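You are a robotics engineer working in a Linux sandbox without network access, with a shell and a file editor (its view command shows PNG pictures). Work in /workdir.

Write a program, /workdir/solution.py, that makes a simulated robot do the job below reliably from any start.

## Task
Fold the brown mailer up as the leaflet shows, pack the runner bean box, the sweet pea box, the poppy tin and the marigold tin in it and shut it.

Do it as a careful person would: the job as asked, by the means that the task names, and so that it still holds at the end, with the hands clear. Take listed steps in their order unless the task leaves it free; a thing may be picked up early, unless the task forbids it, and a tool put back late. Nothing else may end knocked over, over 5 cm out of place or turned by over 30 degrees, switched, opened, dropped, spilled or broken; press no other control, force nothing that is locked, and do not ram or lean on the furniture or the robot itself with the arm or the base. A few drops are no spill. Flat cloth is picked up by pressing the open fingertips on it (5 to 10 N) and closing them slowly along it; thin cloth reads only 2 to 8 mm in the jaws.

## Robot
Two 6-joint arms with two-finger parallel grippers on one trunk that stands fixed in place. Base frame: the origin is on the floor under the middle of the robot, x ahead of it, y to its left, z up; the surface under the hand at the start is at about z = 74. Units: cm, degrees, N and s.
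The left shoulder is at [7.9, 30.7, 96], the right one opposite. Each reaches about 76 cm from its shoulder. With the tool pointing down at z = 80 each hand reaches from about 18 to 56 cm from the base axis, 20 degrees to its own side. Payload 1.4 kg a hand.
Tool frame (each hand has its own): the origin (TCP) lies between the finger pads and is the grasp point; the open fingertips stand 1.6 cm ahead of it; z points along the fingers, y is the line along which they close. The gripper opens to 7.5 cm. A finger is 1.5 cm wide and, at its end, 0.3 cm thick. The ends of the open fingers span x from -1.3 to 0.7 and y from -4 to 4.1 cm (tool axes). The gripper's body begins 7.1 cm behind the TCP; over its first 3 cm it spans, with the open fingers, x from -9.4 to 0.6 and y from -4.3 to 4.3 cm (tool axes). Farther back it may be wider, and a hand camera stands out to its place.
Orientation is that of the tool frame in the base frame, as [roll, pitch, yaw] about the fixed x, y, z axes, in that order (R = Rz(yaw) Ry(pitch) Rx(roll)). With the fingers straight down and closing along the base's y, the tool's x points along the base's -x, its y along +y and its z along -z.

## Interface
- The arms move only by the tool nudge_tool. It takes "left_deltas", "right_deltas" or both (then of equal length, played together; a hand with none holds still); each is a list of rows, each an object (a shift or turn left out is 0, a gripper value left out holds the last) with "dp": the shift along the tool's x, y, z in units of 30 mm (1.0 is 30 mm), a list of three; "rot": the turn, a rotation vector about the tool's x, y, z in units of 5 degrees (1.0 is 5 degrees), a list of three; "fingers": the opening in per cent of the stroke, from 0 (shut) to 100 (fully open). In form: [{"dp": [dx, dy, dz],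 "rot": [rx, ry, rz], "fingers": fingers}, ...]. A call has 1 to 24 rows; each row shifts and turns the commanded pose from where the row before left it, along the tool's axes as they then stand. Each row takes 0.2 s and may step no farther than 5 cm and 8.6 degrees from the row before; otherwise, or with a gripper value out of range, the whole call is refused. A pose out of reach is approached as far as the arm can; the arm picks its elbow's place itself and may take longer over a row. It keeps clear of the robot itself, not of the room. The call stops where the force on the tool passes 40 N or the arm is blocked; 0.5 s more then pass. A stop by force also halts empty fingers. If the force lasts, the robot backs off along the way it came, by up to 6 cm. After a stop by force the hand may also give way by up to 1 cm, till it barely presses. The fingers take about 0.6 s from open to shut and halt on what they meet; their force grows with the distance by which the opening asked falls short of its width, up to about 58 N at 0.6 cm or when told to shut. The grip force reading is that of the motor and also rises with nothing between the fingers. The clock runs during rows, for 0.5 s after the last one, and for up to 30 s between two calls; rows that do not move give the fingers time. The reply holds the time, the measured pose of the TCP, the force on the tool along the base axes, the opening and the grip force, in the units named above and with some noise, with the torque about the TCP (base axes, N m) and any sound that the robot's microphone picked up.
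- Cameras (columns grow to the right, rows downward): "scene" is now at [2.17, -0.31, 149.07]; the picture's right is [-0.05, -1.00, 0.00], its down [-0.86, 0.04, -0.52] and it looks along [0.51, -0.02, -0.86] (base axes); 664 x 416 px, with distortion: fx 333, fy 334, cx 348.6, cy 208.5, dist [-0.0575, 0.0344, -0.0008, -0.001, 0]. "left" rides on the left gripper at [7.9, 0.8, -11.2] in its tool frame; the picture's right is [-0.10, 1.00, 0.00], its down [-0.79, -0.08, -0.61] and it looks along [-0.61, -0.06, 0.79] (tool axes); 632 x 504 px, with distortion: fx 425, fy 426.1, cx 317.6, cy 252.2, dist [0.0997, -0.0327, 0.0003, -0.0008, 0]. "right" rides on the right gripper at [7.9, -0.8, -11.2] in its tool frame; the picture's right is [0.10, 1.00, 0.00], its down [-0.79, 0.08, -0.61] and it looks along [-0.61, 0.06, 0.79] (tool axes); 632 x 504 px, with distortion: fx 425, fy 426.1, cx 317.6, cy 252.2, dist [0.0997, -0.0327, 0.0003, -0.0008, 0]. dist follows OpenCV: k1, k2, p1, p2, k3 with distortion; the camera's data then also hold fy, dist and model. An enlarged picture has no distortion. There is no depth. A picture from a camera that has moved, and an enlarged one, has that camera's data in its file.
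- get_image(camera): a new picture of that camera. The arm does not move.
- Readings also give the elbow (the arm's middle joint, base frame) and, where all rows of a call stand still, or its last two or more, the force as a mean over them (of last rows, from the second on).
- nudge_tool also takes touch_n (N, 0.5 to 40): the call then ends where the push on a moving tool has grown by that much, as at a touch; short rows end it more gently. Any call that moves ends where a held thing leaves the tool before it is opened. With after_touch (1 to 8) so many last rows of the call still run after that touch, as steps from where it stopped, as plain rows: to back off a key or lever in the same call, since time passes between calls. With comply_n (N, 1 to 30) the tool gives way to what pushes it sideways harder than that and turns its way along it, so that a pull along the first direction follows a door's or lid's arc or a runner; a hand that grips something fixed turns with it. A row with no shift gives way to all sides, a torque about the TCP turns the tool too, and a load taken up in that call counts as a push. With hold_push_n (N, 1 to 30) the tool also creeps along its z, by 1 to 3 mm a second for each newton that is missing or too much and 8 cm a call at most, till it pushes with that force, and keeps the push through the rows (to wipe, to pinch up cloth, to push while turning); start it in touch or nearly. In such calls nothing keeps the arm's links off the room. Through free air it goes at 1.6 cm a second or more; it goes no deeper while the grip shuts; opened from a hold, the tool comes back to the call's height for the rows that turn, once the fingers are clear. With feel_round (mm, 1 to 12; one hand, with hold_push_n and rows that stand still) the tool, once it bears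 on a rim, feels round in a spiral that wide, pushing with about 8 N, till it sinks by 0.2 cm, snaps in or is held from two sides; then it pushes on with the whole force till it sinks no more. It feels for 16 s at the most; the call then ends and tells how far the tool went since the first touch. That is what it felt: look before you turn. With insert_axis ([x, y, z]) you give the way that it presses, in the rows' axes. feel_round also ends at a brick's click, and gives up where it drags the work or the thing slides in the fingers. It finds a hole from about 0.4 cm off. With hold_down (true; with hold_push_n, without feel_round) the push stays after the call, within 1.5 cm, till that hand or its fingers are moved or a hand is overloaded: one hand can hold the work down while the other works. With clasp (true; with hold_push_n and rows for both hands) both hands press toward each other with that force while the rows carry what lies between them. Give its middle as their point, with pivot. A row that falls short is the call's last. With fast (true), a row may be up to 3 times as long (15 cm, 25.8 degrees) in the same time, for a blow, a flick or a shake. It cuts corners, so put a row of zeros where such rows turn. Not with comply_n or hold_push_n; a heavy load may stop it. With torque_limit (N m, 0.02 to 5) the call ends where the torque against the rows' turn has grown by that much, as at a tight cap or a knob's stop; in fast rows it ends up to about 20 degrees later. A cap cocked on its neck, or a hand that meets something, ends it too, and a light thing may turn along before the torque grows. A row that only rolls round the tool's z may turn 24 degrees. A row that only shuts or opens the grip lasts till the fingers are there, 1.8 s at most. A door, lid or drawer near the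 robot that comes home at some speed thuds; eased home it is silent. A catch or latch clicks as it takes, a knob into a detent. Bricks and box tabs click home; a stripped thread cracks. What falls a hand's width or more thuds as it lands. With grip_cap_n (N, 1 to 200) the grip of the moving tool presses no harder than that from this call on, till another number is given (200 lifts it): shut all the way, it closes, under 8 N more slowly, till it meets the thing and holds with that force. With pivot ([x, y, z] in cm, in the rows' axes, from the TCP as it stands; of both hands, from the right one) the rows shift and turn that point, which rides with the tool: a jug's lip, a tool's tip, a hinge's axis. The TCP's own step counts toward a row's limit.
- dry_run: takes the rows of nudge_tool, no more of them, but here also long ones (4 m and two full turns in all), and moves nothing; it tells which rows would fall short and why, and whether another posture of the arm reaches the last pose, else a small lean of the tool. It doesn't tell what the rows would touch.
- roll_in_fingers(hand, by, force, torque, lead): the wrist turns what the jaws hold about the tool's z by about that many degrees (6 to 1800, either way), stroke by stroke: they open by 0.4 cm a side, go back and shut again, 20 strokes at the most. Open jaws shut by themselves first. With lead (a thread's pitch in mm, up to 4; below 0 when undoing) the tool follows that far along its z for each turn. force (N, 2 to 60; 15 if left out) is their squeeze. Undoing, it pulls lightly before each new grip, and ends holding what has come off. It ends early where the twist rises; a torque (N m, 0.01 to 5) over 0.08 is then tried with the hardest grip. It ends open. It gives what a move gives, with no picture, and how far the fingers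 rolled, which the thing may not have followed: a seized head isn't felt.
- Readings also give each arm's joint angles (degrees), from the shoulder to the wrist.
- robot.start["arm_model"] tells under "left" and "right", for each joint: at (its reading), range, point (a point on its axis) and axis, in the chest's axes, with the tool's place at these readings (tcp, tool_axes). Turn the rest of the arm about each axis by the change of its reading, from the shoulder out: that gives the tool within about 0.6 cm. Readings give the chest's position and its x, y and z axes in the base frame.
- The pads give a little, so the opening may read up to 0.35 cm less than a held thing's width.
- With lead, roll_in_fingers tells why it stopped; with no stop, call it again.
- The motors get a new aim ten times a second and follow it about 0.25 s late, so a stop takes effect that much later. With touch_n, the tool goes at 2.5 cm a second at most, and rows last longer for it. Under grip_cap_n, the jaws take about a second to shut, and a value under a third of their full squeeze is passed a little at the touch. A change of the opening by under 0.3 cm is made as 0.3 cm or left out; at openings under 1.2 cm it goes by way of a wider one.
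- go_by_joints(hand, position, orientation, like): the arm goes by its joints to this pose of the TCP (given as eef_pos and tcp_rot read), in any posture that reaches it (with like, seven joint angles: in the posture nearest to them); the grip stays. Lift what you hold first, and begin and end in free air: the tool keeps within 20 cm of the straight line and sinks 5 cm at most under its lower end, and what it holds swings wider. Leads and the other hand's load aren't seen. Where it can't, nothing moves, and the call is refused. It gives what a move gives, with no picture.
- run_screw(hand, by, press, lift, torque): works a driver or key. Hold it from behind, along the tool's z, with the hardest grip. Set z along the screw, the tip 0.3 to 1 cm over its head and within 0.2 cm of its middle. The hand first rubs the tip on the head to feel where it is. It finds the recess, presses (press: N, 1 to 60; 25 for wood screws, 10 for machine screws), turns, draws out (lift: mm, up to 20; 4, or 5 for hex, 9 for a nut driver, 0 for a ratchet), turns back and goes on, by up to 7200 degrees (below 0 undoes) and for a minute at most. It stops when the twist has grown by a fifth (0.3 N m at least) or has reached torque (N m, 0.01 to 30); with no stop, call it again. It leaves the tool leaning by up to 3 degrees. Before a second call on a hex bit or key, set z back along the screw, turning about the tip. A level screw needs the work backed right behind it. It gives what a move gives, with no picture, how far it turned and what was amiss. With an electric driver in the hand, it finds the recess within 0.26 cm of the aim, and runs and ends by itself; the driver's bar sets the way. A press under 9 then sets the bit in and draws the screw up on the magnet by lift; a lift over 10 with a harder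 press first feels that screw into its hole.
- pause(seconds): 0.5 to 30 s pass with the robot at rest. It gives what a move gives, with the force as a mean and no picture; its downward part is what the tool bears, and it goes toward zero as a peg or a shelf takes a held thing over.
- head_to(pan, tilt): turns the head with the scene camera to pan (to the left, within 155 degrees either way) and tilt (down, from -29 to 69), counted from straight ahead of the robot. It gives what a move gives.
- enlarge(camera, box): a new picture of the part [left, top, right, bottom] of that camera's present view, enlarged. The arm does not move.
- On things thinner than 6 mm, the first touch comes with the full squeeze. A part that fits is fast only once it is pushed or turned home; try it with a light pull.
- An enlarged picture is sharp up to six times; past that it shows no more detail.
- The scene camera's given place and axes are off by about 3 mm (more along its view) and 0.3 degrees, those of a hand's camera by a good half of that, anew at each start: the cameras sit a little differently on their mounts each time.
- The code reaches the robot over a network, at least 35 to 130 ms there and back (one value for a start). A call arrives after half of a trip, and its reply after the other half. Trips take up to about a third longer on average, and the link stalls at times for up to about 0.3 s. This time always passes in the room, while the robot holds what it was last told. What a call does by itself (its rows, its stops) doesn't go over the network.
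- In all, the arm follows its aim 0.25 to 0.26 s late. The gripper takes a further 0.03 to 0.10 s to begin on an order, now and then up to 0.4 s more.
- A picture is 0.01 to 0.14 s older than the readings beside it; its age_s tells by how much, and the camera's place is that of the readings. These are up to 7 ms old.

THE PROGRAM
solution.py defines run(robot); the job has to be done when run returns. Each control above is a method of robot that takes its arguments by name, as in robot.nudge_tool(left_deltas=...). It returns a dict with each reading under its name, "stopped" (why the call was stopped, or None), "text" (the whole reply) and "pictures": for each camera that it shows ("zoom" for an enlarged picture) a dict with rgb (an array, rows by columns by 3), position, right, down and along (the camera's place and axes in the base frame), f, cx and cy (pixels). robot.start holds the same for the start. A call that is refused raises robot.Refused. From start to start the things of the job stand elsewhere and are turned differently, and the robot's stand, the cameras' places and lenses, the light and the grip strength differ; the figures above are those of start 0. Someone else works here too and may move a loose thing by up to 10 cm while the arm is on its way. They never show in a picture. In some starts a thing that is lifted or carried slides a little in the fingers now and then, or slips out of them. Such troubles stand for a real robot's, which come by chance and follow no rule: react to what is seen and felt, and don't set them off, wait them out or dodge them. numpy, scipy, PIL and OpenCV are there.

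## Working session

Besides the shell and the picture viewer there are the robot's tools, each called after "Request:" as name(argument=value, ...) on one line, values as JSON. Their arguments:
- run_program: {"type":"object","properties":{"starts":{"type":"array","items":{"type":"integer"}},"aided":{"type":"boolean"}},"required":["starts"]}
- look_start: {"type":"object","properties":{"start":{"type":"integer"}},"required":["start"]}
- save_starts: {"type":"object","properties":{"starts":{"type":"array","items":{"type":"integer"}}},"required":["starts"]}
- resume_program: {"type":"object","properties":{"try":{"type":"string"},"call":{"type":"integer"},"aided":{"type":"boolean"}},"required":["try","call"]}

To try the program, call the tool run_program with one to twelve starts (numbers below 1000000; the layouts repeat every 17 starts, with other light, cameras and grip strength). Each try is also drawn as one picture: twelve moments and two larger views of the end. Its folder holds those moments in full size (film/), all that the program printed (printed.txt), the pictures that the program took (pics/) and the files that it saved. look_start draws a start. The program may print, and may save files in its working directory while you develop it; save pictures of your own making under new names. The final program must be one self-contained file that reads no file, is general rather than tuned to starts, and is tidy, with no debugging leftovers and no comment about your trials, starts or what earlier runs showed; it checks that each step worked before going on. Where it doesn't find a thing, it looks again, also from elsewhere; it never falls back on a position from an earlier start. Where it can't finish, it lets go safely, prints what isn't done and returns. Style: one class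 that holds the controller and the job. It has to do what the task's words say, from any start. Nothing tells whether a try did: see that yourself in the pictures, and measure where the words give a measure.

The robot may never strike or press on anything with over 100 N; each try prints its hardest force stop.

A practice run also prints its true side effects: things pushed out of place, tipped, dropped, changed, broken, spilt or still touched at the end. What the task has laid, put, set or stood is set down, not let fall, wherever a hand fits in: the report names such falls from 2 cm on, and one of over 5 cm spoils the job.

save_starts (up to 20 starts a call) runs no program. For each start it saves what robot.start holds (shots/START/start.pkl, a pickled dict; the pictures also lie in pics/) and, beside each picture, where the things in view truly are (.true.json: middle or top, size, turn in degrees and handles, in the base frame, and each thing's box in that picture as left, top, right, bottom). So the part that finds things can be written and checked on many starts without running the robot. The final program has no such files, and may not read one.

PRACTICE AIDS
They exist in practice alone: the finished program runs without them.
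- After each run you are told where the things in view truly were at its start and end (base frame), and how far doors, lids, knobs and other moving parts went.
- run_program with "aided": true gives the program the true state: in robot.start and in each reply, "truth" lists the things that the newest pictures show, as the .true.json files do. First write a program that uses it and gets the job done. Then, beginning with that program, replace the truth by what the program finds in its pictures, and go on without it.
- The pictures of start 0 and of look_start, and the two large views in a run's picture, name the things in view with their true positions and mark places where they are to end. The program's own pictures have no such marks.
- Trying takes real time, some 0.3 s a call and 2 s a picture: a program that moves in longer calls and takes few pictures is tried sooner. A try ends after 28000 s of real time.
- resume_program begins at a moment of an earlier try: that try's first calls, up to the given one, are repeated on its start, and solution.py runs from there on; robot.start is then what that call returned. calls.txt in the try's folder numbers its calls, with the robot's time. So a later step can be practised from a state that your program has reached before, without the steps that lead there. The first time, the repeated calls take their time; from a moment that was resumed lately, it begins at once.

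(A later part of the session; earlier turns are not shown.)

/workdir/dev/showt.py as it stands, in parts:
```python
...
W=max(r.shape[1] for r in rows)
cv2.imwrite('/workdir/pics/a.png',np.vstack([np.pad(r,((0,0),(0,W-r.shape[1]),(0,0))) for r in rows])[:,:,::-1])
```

Request:
run_program(starts=[34,35,36,41,43,44,46,47], aided=true)

```text
start 34: the program ran to its end; ended at 1003 s after 382 calls; force stops 0; side effects: none; picture: runs/088_start34/film.png
truly, at the start (base frame, cm): brown mailer middle [55.4, -15.8, 74.1], turned 89.0 degrees; runner bean box middle [48.2, 15.4, 75.0], turned -145.0 degrees; brown mailer inside top [55.0, -15.8, 74.3], turned 89.0 degrees; sweet pea box middle [37.2, 35.2, 74.9], turned -101.0 degrees; poppy tin middle [38.3, -37.8, 74.8], turned -77.0 degrees; marigold tin middle [47.8, -45.8, 74.8], turned -144.0 degrees; brown mailer left lid wing middle [38.1, -26.5, 74.1], turned to 0.0 degrees (shut 90.0, open 0.0); brown mailer left back ear middle [46.7, -27.9, 74.1], turned to 0.0 degrees (shut 90.0, open 0.0); brown mailer lid middle [38.5, -15.5, 74.1], turned to -0.0 degrees (shut 90.0, open 0.0); brown mailer tuck flap middle [30.4, -15.3, 74.1], turned to -0.0 degrees (shut 90.0, open 0.0); brown mailer back wall middle [46.8, -15.6, 74.1], turned to -0.0 degrees (shut 90.0, open 0.0); brown mailer left outer wall middle [55.1, -28.8, 74.1], turned to -0.0 degrees (shut 90.0, open 0.0); brown mailer left wall top middle [55.1, -32.1, 74.1], turned to 0.0 degrees (shut 90.0, open 0.0); brown mailer left inner wall middle [55.0, -35.2, 74.1], turned to 0.0 degrees (shut 90.0, open 0.0); brown mailer right lid wing middle [38.6, -4.4, 74.1], turned to 0.0 degrees (shut 90.0, open 0.0); brown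 mailer right back ear middle [47.3, -3.4, 74.1], turned to 0.0 degrees (shut 90.0, open 0.0)
truly, at the end (base frame, cm): sweet pea box middle [40.7, -5.0, 75.2], turned -177.0 degrees; brown mailer right wall top middle [41.2, -12.0, 80.0], turned to 82.5 degrees (shut 90.0, open 0.0); brown mailer right outer wall middle [41.2, -12.4, 77.1], turned to 89.6 degrees (shut 90.0, open 0.0); brown mailer right inner wall middle [41.1, -11.6, 77.2], turned to 96.8 degrees (shut 90.0, open 0.0); brown mailer left wall top middle [39.7, 7.5, 80.0], turned to 82.6 degrees (shut 90.0, open 0.0)
truly, parts that move: brown mailer left lid wing turns from 90 (shut) to 0 (open) degrees: 0 at the start, 0 to 167.3 on the way, 98.6 at the end; brown mailer left back ear turns from 90 (shut) to 0 (open) degrees: 0 at the start, -18 to 159.7 on the way, 89.5 at the end; brown mailer lid turns from 90 (shut) to 0 (open) degrees: -0 at the start, -6.3 to 91.5 on the way, 91.5 at the end; brown mailer tuck flap turns from 90 (shut) to 0 (open) degrees: -0 at the start, -0 to 116.4 on the way, 88 at the end; brown mailer back wall turns from 90 (shut) to 0 (open) degrees: -0 at the start, -0 to 144 on the way, 90.9 at the end; brown mailer left outer wall turns from 90 (shut) to 0 (open) degrees: -0 at the start, -0 to 90.6 on the way, 89.6 at the end; brown mailer left wall top turns from 90 (shut) to 0 (open) degrees: 0 at the start, 0 to 99.1 on the way, 82.6 at the end; brown mailer left inner wall turns from 90 (shut) to 0 (open) degrees: 0 at the start, 0 to 109.4 on the way, 96.7 at the end

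start 35: the program ran to its end; ended at 935 s after 384 calls; force stops 0; side effects: none; picture: runs/088_start35/film.png
truly, at the start (base frame, cm): brown mailer middle [47.0, 2.0, 74.1], turned 14.0 degrees; runner bean box middle [57.6, 47.5, 75.0], turned 133.0 degrees; brown mailer inside top [46.9, 2.4, 74.3], turned 14.0 degrees; sweet pea box middle [44.0, 52.1, 74.9], turned -102.0 degrees; poppy tin middle [45.6, -21.2, 74.8], turned 118.0 degrees; marigold tin middle [64.3, -13.4, 74.8], turned -31.0 degrees; brown mailer left front ear middle [37.1, -9.0, 74.1], turned to -0.0 degrees (shut 90.0, open 0.0); brown mailer left wall top middle [31.2, -1.8, 74.1], turned to -0.0 degrees (shut 90.0, open 0.0); brown mailer left outer wall middle [34.3, -1.0, 74.1], turned to -0.0 degrees (shut 90.0, open 0.0); brown mailer left inner wall middle [28.1, -2.5, 74.1], turned to -0.0 degrees (shut 90.0, open 0.0); brown mailer left back ear middle [33.1, 7.3, 74.1], turned to 0.0 degrees (shut 90.0, open 0.0); brown mailer left lid wing middle [32.2, 16.0, 74.1], turned to 0.0 degrees (shut 90.0, open 0.0); brown mailer front wall middle [49.0, -6.3, 74.1], turned to 0.0 degrees (shut 90.0, open 0.0); brown mailer lid middle [43.0, 18.5, 74.1], turned to -0.0 degrees (shut 90.0, open 0.0); brown mailer tuck flap middle [41.1, 26.3, 74.1], turned to -0.0 degrees (shut 90.0, open 0.0); brown mailer back wall middle [45.0, 10.3, 74.1], turned to -0.0 degrees (shut 90.0, open 0.0)
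truly, at the end (base frame, cm): sweet pea box middle [41.6, 4.0, 75.2], turned 179.0 degrees; brown mailer left wall top middle [40.8, 16.6, 80.0], turned to 82.7 degrees (shut 90.0, open 0.0); brown mailer left outer wall middle [40.8, 16.9, 77.1], turned to 89.6 degrees (shut 90.0, open 0.0); brown mailer left inner wall middle [40.8, 16.2, 77.2], turned to 96.5 degrees (shut 90.0, open 0.0)
truly, parts that move: brown mailer left front ear turns from 90 (shut) to 0 (open) degrees: -0 at the start, -23 to 171 on the way, 89.5 at the end; brown mailer left wall top turns from 90 (shut) to 0 (open) degrees: -0 at the start, -0 to 98.7 on the way, 82.7 at the end; brown mailer left outer wall turns from 90 (shut) to 0 (open) degrees: -0 at the start, -0 to 90.5 on the way, 89.6 at the end; brown mailer left inner wall turns from 90 (shut) to 0 (open) degrees: -0 at the start, -0 to 106 on the way, 96.5 at the end; brown mailer left back ear turns from 90 (shut) to 0 (open) degrees: 0 at the start, -18.2 to 155.5 on the way, 89.5 at the end; brown mailer left lid wing turns from 90 (shut) to 0 (open) degrees: 0 at the start, 0 to 165.8 on the way, 99.1 at the end; brown mailer front wall turns from 90 (shut) to 0 (open) degrees: 0 at the start, 0 to 146.2 on the way, 89.2 at the end; brown mailer lid turns from 90 (shut) to 0 (open) degrees: -0 at the start, -6.8 to 91.2 on the way, 91.2 at the end

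start 36: the program ran to its end; ended at 1001 s after 409 calls; force stops 1, the hardest at 40 N; side effects: none; picture: runs/088_start36/film.png
truly, at the start (base frame, cm): brown mailer middle [32.7, -10.1, 74.1], turned -87.0 degrees; runner bean box middle [51.4, 31.8, 75.0], turned -116.0 degrees; brown mailer inside top [33.1, -10.1, 74.3], turned -87.0 degrees; sweet pea box middle [47.2, 10.4, 74.9], turned 110.0 degrees; poppy tin middle [40.0, -43.3, 74.8], turned 119.0 degrees; marigold tin middle [48.1, -28.1, 74.8], turned 106.0 degrees; brown mailer right wall top middle [33.5, -26.3, 74.1], turned to 0.0 degrees (shut 90.0, open 0.0); brown mailer right outer wall middle [33.4, -23.1, 74.1], turned to -0.0 degrees (shut 90.0, open 0.0); brown mailer right inner wall middle [33.7, -29.5, 74.1], turned to 0.0 degrees (shut 90.0, open 0.0); brown mailer right back ear middle [41.7, -21.9, 74.1], turned to 0.0 degrees (shut 90.0, open 0.0); brown mailer right front ear middle [24.9, -22.8, 74.1], turned to -0.0 degrees (shut 90.0, open 0.0); brown mailer right lid wing middle [50.3, -20.3, 74.1], turned to 0.0 degrees (shut 90.0, open 0.0); brown mailer back wall middle [41.2, -9.7, 74.1], turned to -0.0 degrees (shut 90.0, open 0.0); brown mailer front wall middle [24.2, -10.6, 74.1], turned to 0.0 degrees (shut 90.0, open 0.0); brown mailer lid middle [49.6, -9.2, 74.1], turned to -0.0 degrees (shut 90.0, open 0.0); brown mailer tuck flap middle [57.6, -8.8, 74.1], turned to -0.0 degrees (shut 90.0, open 0.0)
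truly, at the end (base frame, cm): sweet pea box middle [40.5, -5.8, 75.2], turned -179.0 degrees; drain plate middle [34.0, 76.5, 74.9], turned -90.0 degrees; brown mailer right wall top middle [40.6, -12.7, 80.0], turned to 82.5 degrees (shut 90.0, open 0.0); brown mailer right outer wall middle [40.6, -13.0, 77.1], turned to 89.6 degrees (shut 90.0, open 0.0); brown mailer right inner wall middle [40.6, -12.3, 77.2], turned to 96.7 degrees (shut 90.0, open 0.0)
truly, parts that move: brown mailer right wall top turns from 90 (shut) to 0 (open) degrees: 0 at the start, -2.5 to 97.7 on the way, 82.5 at the end; brown mailer right outer wall turns from 90 (shut) to 0 (open) degrees: -0 at the start, -0 to 90.8 on the way, 89.6 at the end; brown mailer right inner wall turns from 90 (shut) to 0 (open) degrees: 0 at the start, -1.5 to 109.6 on the way, 96.7 at the end; brown mailer right back ear turns from 90 (shut) to 0 (open) degrees: 0 at the start, -23.1 to 142.7 on the way, 89.5 at the end; brown mailer right front ear turns from 90 (shut) to 0 (open) degrees: -0 at the start, -12.3 to 169.5 on the way, 89.5 at the end; brown mailer right lid wing turns from 90 (shut) to 0 (open) degrees: 0 at the start, 0 to 165.6 on the way, 99.2 at the end; brown mailer back wall turns from 90 (shut) to 0 (open) degrees: -0 at the start, -0 to 145.9 on the way, 90.9 at the end; brown mailer front wall turns from 90 (shut) to 0 (open) degrees: 0 at the start, -0.6 to 142.2 on the way, 89.4 at the end
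Looking again: a move was cut short.

start 41: the program ran to its end; ended at 981 s after 406 calls; force stops 0; side effects: none; picture: runs/088_start41/film.png
truly, at the start (base frame, cm): brown mailer middle [46.2, -4.8, 74.1], turned -161.0 degrees; runner bean box middle [40.8, 14.5, 75.0], turned 20.0 degrees; brown mailer inside top [46.3, -5.2, 74.3], turned -161.0 degrees; sweet pea box middle [44.5, 27.7, 74.9], turned 178.0 degrees; poppy tin middle [39.0, -46.4, 74.8], turned 137.0 degrees; marigold tin middle [35.0, -33.7, 74.8], turned -121.0 degrees; brown mailer right back ear middle [37.3, -16.7, 74.1], turned to 0.0 degrees (shut 90.0, open 0.0); brown mailer right lid wing middle [41.2, -24.5, 74.1], turned to 0.0 degrees (shut 90.0, open 0.0); brown mailer right wall top middle [30.8, -10.1, 74.1], turned to 0.0 degrees (shut 90.0, open 0.0); brown mailer right inner wall middle [27.8, -11.1, 74.1], turned to 0.0 degrees (shut 90.0, open 0.0); brown mailer right outer wall middle [33.9, -9.0, 74.1], turned to -0.0 degrees (shut 90.0, open 0.0); brown mailer back wall middle [48.9, -12.9, 74.1], turned to -0.0 degrees (shut 90.0, open 0.0); brown mailer lid middle [51.6, -20.9, 74.1], turned to -0.0 degrees (shut 90.0, open 0.0); brown mailer right front ear middle [31.9, -0.8, 74.1], turned to -0.0 degrees (shut 90.0, open 0.0); brown mailer tuck flap middle [54.2, -28.5, 74.1], turned to -0.0 degrees (shut 90.0, open 0.0); brown mailer front wall middle [43.4, 3.2, 74.1], turned to 0.0 degrees (shut 90.0, open 0.0)
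truly, at the end (base frame, cm): sweet pea box middle [41.5, -4.7, 75.2], turned 171.0 degrees; drain plate middle [39.0, 76.5, 74.9], turned -90.0 degrees; brown mailer right wall top middle [40.3, -11.3, 80.0], turned to 82.1 degrees (shut 90.0, open 0.0); brown mailer right outer wall middle [40.3, -11.7, 77.1], turned to 89.6 degrees (shut 90.0, open 0.0); brown mailer right inner wall middle [40.4, -11.0, 77.2], turned to 97.1 degrees (shut 90.0, open 0.0)
truly, parts that move: brown mailer right back ear turns from 90 (shut) to 0 (open) degrees: 0 at the start, -16.8 to 154.1 on the way, 89.5 at the end; brown mailer right lid wing turns from 90 (shut) to 0 (open) degrees: 0 at the start, 0 to 166.3 on the way, 96.7 at the end; brown mailer right wall top turns from 90 (shut) to 0 (open) degrees: 0 at the start, 0 to 95.1 on the way, 82.1 at the end; brown mailer right inner wall turns from 90 (shut) to 0 (open) degrees: 0 at the start, 0 to 111.3 on the way, 97.1 at the end; brown mailer right outer wall turns from 90 (shut) to 0 (open) degrees: -0 at the start, -0 to 90.6 on the way, 89.6 at the end; brown mailer back wall turns from 90 (shut) to 0 (open) degrees: -0 at the start, -0 to 143.6 on the way, 90.9 at the end; brown mailer lid turns from 90 (shut) to 0 (open) degrees: -0 at the start, -7.4 to 91.5 on the way, 91.5 at the end; brown mailer right front ear turns from 90 (shut) to 0 (open) degrees: -0 at the start, -13.2 to 163.1 on the way, 89.5 at the end

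start 43: the program ran to its end; ended at 991 s after 417 calls; force stops 0; side effects: none; picture: runs/088_start43/film.png
truly, at the start (base frame, cm): brown mailer middle [31.3, -0.2, 74.1], turned -99.0 degrees; runner bean box middle [32.8, 36.5, 75.0], turned 43.0 degrees; brown mailer inside top [31.7, -0.3, 74.3], turned -99.0 degrees; sweet pea box middle [48.8, 18.0, 74.9], turned -130.0 degrees; poppy tin middle [40.0, -32.6, 74.8], turned -169.0 degrees; marigold tin middle [39.7, -22.1, 74.8], turned -69.0 degrees; brown mailer left wall top middle [34.0, 15.8, 74.1], turned to 0.0 degrees (shut 90.0, open 0.0); brown mailer left inner wall middle [34.5, 18.9, 74.1], turned to 0.0 degrees (shut 90.0, open 0.0); brown mailer left outer wall middle [33.4, 12.6, 74.1], turned to -0.0 degrees (shut 90.0, open 0.0); brown mailer right back ear middle [37.6, -13.7, 74.1], turned to 0.0 degrees (shut 90.0, open 0.0); brown mailer right wall top middle [28.6, -16.3, 74.1], turned to 0.0 degrees (shut 90.0, open 0.0); brown mailer right inner wall middle [28.1, -19.4, 74.1], turned to 0.0 degrees (shut 90.0, open 0.0); brown mailer right outer wall middle [29.1, -13.1, 74.1], turned to -0.0 degrees (shut 90.0, open 0.0); brown mailer left back ear middle [41.6, 10.4, 74.1], turned to 0.0 degrees (shut 90.0, open 0.0); brown mailer left front ear middle [25.0, 13.2, 74.1], turned to -0.0 degrees (shut 90.0, open 0.0); brown mailer right lid wing middle [46.3, -14.0, 74.1], turned to 0.0 degrees (shut 90.0, open 0.0)
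truly, at the end (base frame, cm): sweet pea box middle [40.6, -4.1, 75.2], turned 177.0 degrees; brown mailer right wall top middle [40.4, -10.9, 80.0], turned to 82.5 degrees (shut 90.0, open 0.0); brown mailer right outer wall middle [40.4, -11.2, 77.1], turned to 89.6 degrees (shut 90.0, open 0.0); drain plate middle [34.0, 81.5, 74.9], turned -90.0 degrees; brown mailer right inner wall middle [40.4, -10.5, 77.2], turned to 96.7 degrees (shut 90.0, open 0.0); brown mailer left wall top middle [40.9, 8.6, 80.0], turned to 82.4 degrees (shut 90.0, open 0.0); brown mailer left outer wall middle [41.0, 9.0, 77.1], turned to 89.6 degrees (shut 90.0, open 0.0)
truly, parts that move: brown mailer left wall top turns from 90 (shut) to 0 (open) degrees: 0 at the start, 0 to 98.7 on the way, 82.4 at the end; brown mailer left inner wall turns from 90 (shut) to 0 (open) degrees: 0 at the start, 0 to 106.9 on the way, 96.8 at the end; brown mailer left outer wall turns from 90 (shut) to 0 (open) degrees: -0 at the start, -0 to 90.5 on the way, 89.6 at the end; brown mailer right back ear turns from 90 (shut) to 0 (open) degrees: 0 at the start, -22.5 to 156.1 on the way, 89.5 at the end; brown mailer right wall top turns from 90 (shut) to 0 (open) degrees: 0 at the start, -0.4 to 98.2 on the way, 82.5 at the end; brown mailer right inner wall turns from 90 (shut) to 0 (open) degrees: 0 at the start, -0.5 to 110.9 on the way, 96.7 at the end; brown mailer right outer wall turns from 90 (shut) to 0 (open) degrees: -0 at the start, -0 to 90.6 on the way, 89.6 at the end; brown mailer left back ear turns from 90 (shut) to 0 (open) degrees: 0 at the start, -22.5 to 152.5 on the way, 89.5 at the end

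start 44: the program ran to its end; ended at 981 s after 406 calls; force stops 0; side effects: none; picture: runs/088_start44/film.png
truly, at the start (base frame, cm): brown mailer middle [45.4, 3.2, 74.1], turned 100.0 degrees; runner bean box middle [41.2, 34.9, 75.0], turned 108.0 degrees; brown mailer inside top [45.0, 3.1, 74.3], turned 100.0 degrees; sweet pea box middle [55.4, 42.5, 74.9], turned -108.0 degrees; poppy tin middle [33.5, -25.6, 74.8], turned -87.0 degrees; brown mailer left lid wing middle [30.5, -10.6, 74.1], turned to 0.0 degrees (shut 90.0, open 0.0); brown mailer left back ear middle [39.1, -10.3, 74.1], turned to 0.0 degrees (shut 90.0, open 0.0); brown mailer lid middle [28.7, 0.3, 74.1], turned to -0.0 degrees (shut 90.0, open 0.0); brown mailer back wall middle [36.9, 1.7, 74.1], turned to -0.0 degrees (shut 90.0, open 0.0); brown mailer right lid wing middle [26.7, 11.2, 74.1], turned to 0.0 degrees (shut 90.0, open 0.0); brown mailer right back ear middle [35.0, 13.8, 74.1], turned to 0.0 degrees (shut 90.0, open 0.0); brown mailer left outer wall middle [47.6, -9.6, 74.1], turned to -0.0 degrees (shut 90.0, open 0.0); brown mailer tuck flap middle [20.8, -1.0, 74.1], turned to -0.0 degrees (shut 90.0, open 0.0); brown mailer left wall top middle [48.1, -12.8, 74.1], turned to 0.0 degrees (shut 90.0, open 0.0); brown mailer left inner wall middle [48.6, -16.0, 74.1], turned to 0.0 degrees (shut 90.0, open 0.0); brown mailer right wall top middle [42.6, 19.2, 74.1], turned to 0.0 degrees (shut 90.0, open 0.0)
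truly, at the end (base frame, cm): sweet pea box middle [40.7, 1.3, 75.2], turned 178.0 degrees; brown mailer left wall top middle [40.2, 14.0, 80.0], turned to 83.2 degrees (shut 90.0, open 0.0); brown mailer left outer wall middle [40.2, 14.4, 77.1], turned to 89.6 degrees (shut 90.0, open 0.0); brown mailer left inner wall middle [40.2, 13.6, 77.2], turned to 96.0 degrees (shut 90.0, open 0.0)
truly, parts that move: brown mailer left lid wing turns from 90 (shut) to 0 (open) degrees: 0 at the start, 0 to 165.9 on the way, 99.2 at the end; brown mailer left back ear turns from 90 (shut) to 0 (open) degrees: 0 at the start, -8.3 to 152.9 on the way, 89.5 at the end; brown mailer lid turns from 90 (shut) to 0 (open) degrees: -0 at the start, -8.5 to 91.2 on the way, 91.2 at the end; brown mailer back wall turns from 90 (shut) to 0 (open) degrees: -0 at the start, -0 to 144.8 on the way, 91.3 at the end; brown mailer right lid wing turns from 90 (shut) to 0 (open) degrees: 0 at the start, 0 to 166.4 on the way, 97.7 at the end; brown mailer right back ear turns from 90 (shut) to 0 (open) degrees: 0 at the start, -20.1 to 145.5 on the way, 89.5 at the end; brown mailer left outer wall turns from 90 (shut) to 0 (open) degrees: -0 at the start, -0 to 90.5 on the way, 89.6 at the end; brown mailer tuck flap turns from 90 (shut) to 0 (open) degrees: -0 at the start, -0 to 116.4 on the way, 88.4 at the end

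start 46: the program ran to its end; ended at 1001 s after 419 calls; force stops 0; side effects: none; picture: runs/088_start46/film.png
truly, at the start (base frame, cm): brown mailer middle [40.6, 2.8, 74.1], turned -98.0 degrees; runner bean box middle [59.9, 25.6, 75.0], turned 107.0 degrees; brown mailer inside top [41.0, 2.8, 74.3], turned -98.0 degrees; sweet pea box middle [39.5, 33.7, 74.9], turned 64.0 degrees; poppy tin middle [44.2, -25.5, 74.8], turned -159.0 degrees; marigold tin middle [57.8, -24.0, 74.8], turned -19.0 degrees; brown mailer right front ear middle [30.5, -8.1, 74.1], turned to -0.0 degrees (shut 90.0, open 0.0); brown mailer right outer wall middle [38.7, -10.0, 74.1], turned to -0.0 degrees (shut 90.0, open 0.0); brown mailer right wall top middle [38.3, -13.2, 74.1], turned to 0.0 degrees (shut 90.0, open 0.0); brown mailer right inner wall middle [37.8, -16.4, 74.1], turned to 0.0 degrees (shut 90.0, open 0.0); brown mailer front wall middle [32.1, 4.0, 74.1], turned to 0.0 degrees (shut 90.0, open 0.0); brown mailer left front ear middle [34.0, 16.1, 74.1], turned to -0.0 degrees (shut 90.0, open 0.0); brown mailer right back ear middle [47.2, -10.5, 74.1], turned to 0.0 degrees (shut 90.0, open 0.0); brown mailer left outer wall middle [42.4, 15.7, 74.1], turned to -0.0 degrees (shut 90.0, open 0.0); brown mailer left wall top middle [42.9, 18.9, 74.1], turned to 0.0 degrees (shut 90.0, open 0.0); brown mailer back wall middle [49.1, 1.6, 74.1], turned to -0.0 degrees (shut 90.0, open 0.0)
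truly, at the end (base frame, cm): sweet pea box middle [40.4, 1.0, 75.2], turned 0.0 degrees; brown mailer left wall top middle [40.1, 13.7, 80.0], turned to 82.5 degrees (shut 90.0, open 0.0); brown mailer left outer wall middle [40.1, 14.1, 77.1], turned to 89.6 degrees (shut 90.0, open 0.0); brown mailer left inner wall middle [40.1, 13.3, 77.2], turned to 96.7 degrees (shut 90.0, open 0.0)
truly, parts that move: brown mailer right front ear turns from 90 (shut) to 0 (open) degrees: -0 at the start, -10.8 to 160.5 on the way, 89.5 at the end; brown mailer right outer wall turns from 90 (shut) to 0 (open) degrees: -0 at the start, -0.1 to 90.7 on the way, 89.6 at the end; brown mailer right wall top turns from 90 (shut) to 0 (open) degrees: 0 at the start, 0 to 97.9 on the way, 82.8 at the end; brown mailer right inner wall turns from 90 (shut) to 0 (open) degrees: 0 at the start, 0 to 109.9 on the way, 96.4 at the end; brown mailer front wall turns from 90 (shut) to 0 (open) degrees: 0 at the start, 0 to 141.5 on the way, 89.2 at the end; brown mailer left front ear turns from 90 (shut) to 0 (open) degrees: -0 at the start, -8.9 to 172 on the way, 89.6 at the end; brown mailer right back ear turns from 90 (shut) to 0 (open) degrees: 0 at the start, -21.9 to 160.4 on the way, 89.5 at the end; brown mailer left outer wall turns from 90 (shut) to 0 (open) degrees: -0 at the start, -0 to 90.6 on the way, 89.6 at the end

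start 47: the program ran to its end; ended at 953 s after 393 calls; force stops 0; side effects: none; picture: runs/088_start47/film.png
truly, at the start (base frame, cm): brown mailer middle [27.0, 11.5, 74.1], turned -123.0 degrees; runner bean box middle [42.6, 44.3, 75.0], turned -136.0 degrees; brown mailer inside top [27.3, 11.3, 74.3], turned -123.0 degrees; sweet pea box middle [31.2, 42.4, 74.9], turned -174.0 degrees; poppy tin middle [41.3, -24.1, 74.8], turned -62.0 degrees; marigold tin middle [23.2, -31.4, 74.8], turned -159.0 degrees; brown mailer left outer wall middle [34.1, 22.4, 74.1], turned to -0.0 degrees (shut 90.0, open 0.0); brown mailer left wall top middle [35.8, 25.1, 74.1], turned to 0.0 degrees (shut 90.0, open 0.0); brown mailer left front ear middle [26.6, 26.4, 74.1], turned to -0.0 degrees (shut 90.0, open 0.0); brown mailer left inner wall middle [37.6, 27.8, 74.1], turned to 0.0 degrees (shut 90.0, open 0.0); brown mailer left back ear middle [40.7, 17.2, 74.1], turned to 0.0 degrees (shut 90.0, open 0.0); brown mailer front wall middle [19.8, 16.2, 74.1], turned to 0.0 degrees (shut 90.0, open 0.0); brown mailer back wall middle [34.2, 6.8, 74.1], turned to -0.0 degrees (shut 90.0, open 0.0); brown mailer left lid wing middle [47.3, 11.5, 74.1], turned to 0.0 degrees (shut 90.0, open 0.0); brown mailer lid middle [41.2, 2.3, 74.1], turned to -0.0 degrees (shut 90.0, open 0.0); brown mailer right outer wall middle [19.9, 0.6, 74.1], turned to -0.0 degrees (shut 90.0, open 0.0)
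truly, at the end (base frame, cm): sweet pea box middle [41.0, 1.5, 75.2], turned 169.0 degrees; brown mailer left wall top middle [40.8, 14.2, 80.0], turned to 82.5 degrees (shut 90.0, open 0.0); brown mailer left outer wall middle [40.8, 14.6, 77.1], turned to 89.6 degrees (shut 90.0, open 0.0); brown mailer left inner wall middle [40.8, 13.8, 77.2], turned to 96.7 degrees (shut 90.0, open 0.0)
truly, parts that move: brown mailer left outer wall turns from 90 (shut) to 0 (open) degrees: -0 at the start, -0 to 90.5 on the way, 89.6 at the end; brown mailer left wall top turns from 90 (shut) to 0 (open) degrees: 0 at the start, 0 to 98.9 on the way, 82.5 at the end; brown mailer left front ear turns from 90 (shut) to 0 (open) degrees: -0 at the start, -10.7 to 169.6 on the way, 89.5 at the end; brown mailer left inner wall turns from 90 (shut) to 0 (open) degrees: 0 at the start, 0 to 107.2 on the way, 96.7 at the end; brown mailer left back ear turns from 90 (shut) to 0 (open) degrees: 0 at the start, -21.3 to 156.7 on the way, 89.5 at the end; brown mailer front wall turns from 90 (shut) to 0 (open) degrees: 0 at the start, 0 to 141.5 on the way, 89.2 at the end; brown mailer back wall turns from 90 (shut) to 0 (open) degrees: -0 at the start, -0 to 145.3 on the way, 91.2 at the end; brown mailer left lid wing turns from 90 (shut) to 0 (open) degrees: 0 at the start, 0 to 166.6 on the way, 99.9 at the end
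Looking again: a move was cut short.
Looking again: a move was cut short.
```

```bash
cd /workdir; python3 - <<'E'
import glob,cv2,numpy as np
ims=[]
for f in sorted(glob.glob('runs/088_*/end.png')):
    i=cv2.imread(f); h,w=i.shape[:2]; i=cv2.resize(i[int(.2*h):int(.85*h),int(.2*w):int(.8*w)],(420,350),interpolation=cv2.INTER_AREA); cv2.putText(i,f[5:16],(4,16),0,.5,(0,255,255)); ims.append(i)
cv2.imwrite('pics/a.png',np.vstack([np.hstack(ims[:4]),np.hstack(ims[4:])]))
E
for s in 34 35 36 41 43 44 46 47; do echo == $s; grep -E "INTERR|!!|Trace|route|lookout|not seen|rake" runs/088_start$s/log.txt | grep -v "held thing left" | cut -c1-150; grep -c "pinched gap" runs/088_start$s/log.txt; grep LOOK runs/088_start$s/log.txt | tail -1 | cut -c1-140; done
```

```text
== 34
2
[1000/381] LOOK18 40.7 -2.1/-85 front:89 back:90 lid:91 flap:83 lw:101 rw:100 mis 0.000 | err -0.1 0.3/1 
== 35
2
[933/383] LOOK18 40.8 6.4/-88 front:89 back:90 lid:91 flap:84 lw:100 rw:101 mis 0.000 | err 0.4 -0.2/1 
== 36
[511/206] !! ['stopped in row 2 (left hand): the force on the tool passed its limit at 40 N (the readings are from after the ']
[511/206] INTERRUPTED a move was cut short
2
[999/408] LOOK18 40.6 -2.9/-87 front:89 back:90 lid:91 flap:83 lw:100 rw:100 mis 0.000 | err 0.0 0.4/1 
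== 41
2
[979/405] LOOK18 41.6 -1.9/-98 front:89 back:90 lid:92 flap:88 lw:99 rw:98 mis 0.000 | err 0.2 0.0/0 
== 43
4
[988/416] LOOK18 40.6 -1.0/-91 front:89 back:90 lid:91 flap:83 lw:102 rw:97 mis 0.000 | err -0.1 -0.1/1 
== 44
3
[979/405] LOOK17 40.3 4.4/-89 front:89 back:90 lid:91 flap:84 lw:100 rw:101 mis 0.000 | err -0.2 0.0/1 
== 46
3
[998/418] LOOK17 41.0 3.9/-89 front:89 back:90 lid:91 flap:83 lw:98 rw:102 mis 0.000 | err 0.1 0.7/0 
== 47
[356/157] !! ['the left forearm leant on something, up to 17 N', 'stopped in row 17 (left hand): the arm was blocked; the commanded pose is now the me
[356/157] INTERRUPTED a move was cut short
[378/165] !! ['the left forearm leant on something, up to 11 N', 'stopped in row 20 (left hand): the arm was blocked; the commanded pose is now the me
[378/165] INTERRUPTED a move was cut short
2
[950/392] LOOK19 40.7 3.7/-90 front:89 back:90 lid:91 flap:82 lw:100 rw:102 mis 0.000 | err 0.8 -0.2/0 
```

View /workdir/pics/a.png

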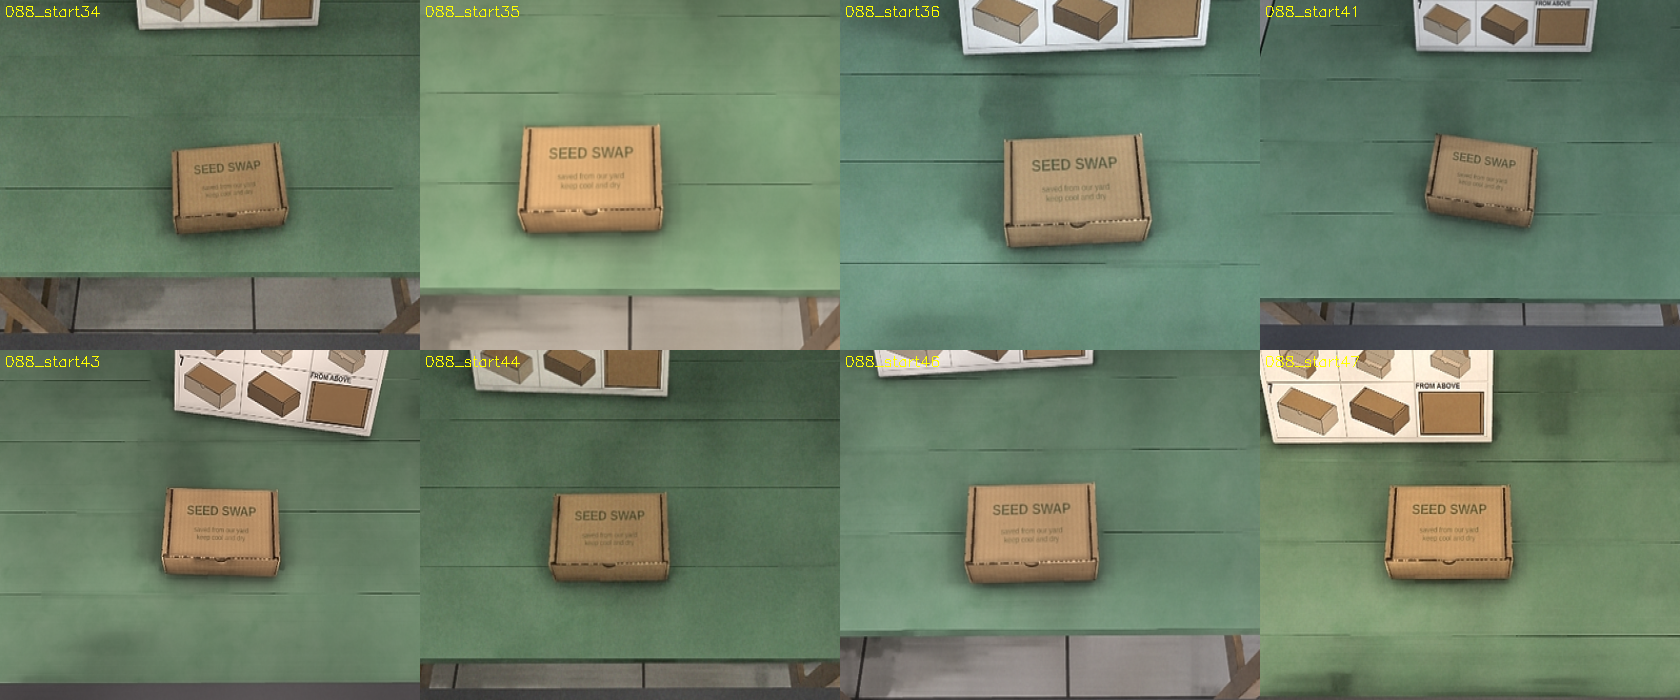

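```bash
cd /workdir && grep -n -B7 -A3 "leant" runs/088_start47/log.txt | cut -c1-190; grep -A22 "^call 157" runs/088_start47/stops.txt | cut -c1-330; grep -B6 -A2 "passed its limit" runs/088_start36/log.txt | cut -c1-190;  grep -A22 "^call 206" runs/088_start36/stops.txt | cut -c1-260 | grep -E "force|eef|stopped|array"
```

```text
31-[282/140] pinned {lbe:-9 fw:76 bw:82} l(-2.7 -3.4 0.3) F(-5 -3 24) box -0.8 0.1 0.1/0
32-[286/141] behind {lbe:-9 fw:76 bw:82 rbe:-9} r(13.2 9.7 2.0) F(0 8 -3) box -0.8 0.1 0.1/0
33-[290/142] right back ear {lbe:-9 fw:76 bw:68 rbe:151} r(5.9 5.2 3.7) F(2 -3 2) box -1.1 0.4 0.1/2
34-[313/146] behind {lbe:-9 fw:76 bw:68 rbe:90} r(13.6 -9.4 2.4) F(0 1 1) box -1.0 0.4 0.1/2
35-[317/147] right front ear {lbe:-9 fw:72 bw:68 rfe:161 rbe:90} r(6.4 -4.0 2.9) F(1 0 1) box -1.0 0.4 0.1/2
36-[341/153] LOOK4 40.4 3.7/-88 front:72 back:68 lbe:-9 rfe:99 rbe:92 mis 0.000 | err 0.8 -0.2/0 
37-[352/156] pinned {fw:74 bw:68 rfe:101 rbe:90} r(2.9 -1.4 0.3) F(4 -1 19) box -0.8 0.2 0.1/-0
38:[356/157] !! ['the left forearm leant on something, up to 17 N', 'stopped in row 17 (left hand): the arm was blocked; the commanded pose is now the measured one']
39-[356/157] INTERRUPTED a move was cut short
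40-[364/162] LOOK5 40.5 3.8/-88 front:73 back:68 lbe:-9 rfe:101 rbe:91 mis 0.000 | err 0.8 -0.1/0 
41-[373/164] pinned {fw:75 bw:68 rfe:99 rbe:90} r(3.0 -1.5 0.2) F(5 -4 25) box -0.8 0.1 0.1/-0
42:[378/165] !! ['the left forearm leant on something, up to 11 N', 'stopped in row 20 (left hand): the arm was blocked; the commanded pose is now the measured one']
43-[378/165] INTERRUPTED a move was cut short
44-[386/170] LOOK6 40.5 3.9/-88 front:75 back:66 lbe:-10 rfe:101 rbe:91 rw:6 mis 0.000 | err 0.8 -0.2/0 
45-[395/172] pinned {fw:76 bw:68 rfe:98 rbe:90} r(3.0 -1.5 0.2) F(2 -3 23) box -0.8 0.2 0.1/-0
call 157
time: 356.2
left_eef_pos: [50.59, 24.27, 78.35]
left_tcp_rot: [-131.4, 1.8, -179.1]
left_ft_force: [0.3, -0.1, -0.2]
left_moment: [0.0, -0.02, -0.01]
left_finger_gap: 0.0
left_gripper_force: 42.6
left_joint angles: [-8.0, 67.2, 0.0, 58.4, 60.6, 41.6, -10.7]
left_elbow: [32.11, 33.7, 106.21]
right_eef_pos: [38.99, 1.25, 76.01]
right_tcp_rot: [148.0, 19.6, 173.4]
right_ft_force: [-0.8, 0.0, 0.2]
right_moment: [0.09, -0.05, 0.08]
right_finger_gap: 0.0
right_gripper_force: 43.0
right_joint angles: [35.7, 39.0, 0.0, 116.1, -10.5, 78.4, 40.4]
right_elbow: [21.11, -19.12, 116.49]
left joints allow a turn about the tool's z of: [110.0, -130.0]
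the left forearm leant on something, up to 17 N
chest position: [0.01, -0.0, 96.01]
chest axes: [[1.0, 0.0, 0.0], [0.0, 1.0, 0.0], [0.0, 0.0, 1.0]]
head pan, tilt: [0.0, 62.1]
[499/199] ramp {riw:13 rbe:85 rfe:102 bw:87 fw:85 lfe:103 lbe:96} r(23.8 0.2 0.9) F(0 -1 1) box -0.1 -0.4 0.1/0
[505/201] up {rwt:13 row:90 riw:27 rbe:90 rfe:102 bw:86 fw:85 lfe:103 lbe:96} r(11.6 -0.2 7.1) F(2 2 0) box -0.1 -0.4 0.1/0
[507/202] over {rwt:76 row:90 riw:39 rbe:91 rfe:103 bw:86 fw:86 lfe:103 lbe:96} r(9.7 -0.1 4.1) F(-0 -0 5) box -0.1 -0.4 0.1/0
[508/203] gap 4.6 gap 4.62 grip 1 o90.4 t91.7 i40.8 f86 b86 (7.7 -0.2 2.9) Fz 4 
[510/204] gap 3.2 gap 3.10 grip 4 o90.3 t97.7 i57.2 f86 b86 (8.5 -0.2 1.7) Fz 2 
[511/205] gap 2.3 gap 2.33 grip 19 o90.4 t86.7 i75.9 f85 b86 (8.8 -0.3 1.5) Fz 12 
[511/206] !! ['stopped in row 2 (left hand): the force on the tool passed its limit at 40 N (the readings are from after the ']
[511/206] INTERRUPTED a move was cut short
[520/211] LOOK6 41.2 -2.8/-87 front:83 back:85 lfe:98 lbe:100 rfe:88 rbe:87 ro:48 rt:76 ri:23 mis 0.000 | err -0.0 0.6/0 rt:51 ri:48
left_eef_pos: [38.39, -4.03, 76.18]
left_ft_force: [0.6, -0.2, -0.8]
left_gripper_force: 0.0
right_eef_pos: [40.61, -12.39, 77.17]
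right_ft_force: [0.3, 0.2, 0.6]
right_gripper_force: 1.0
```

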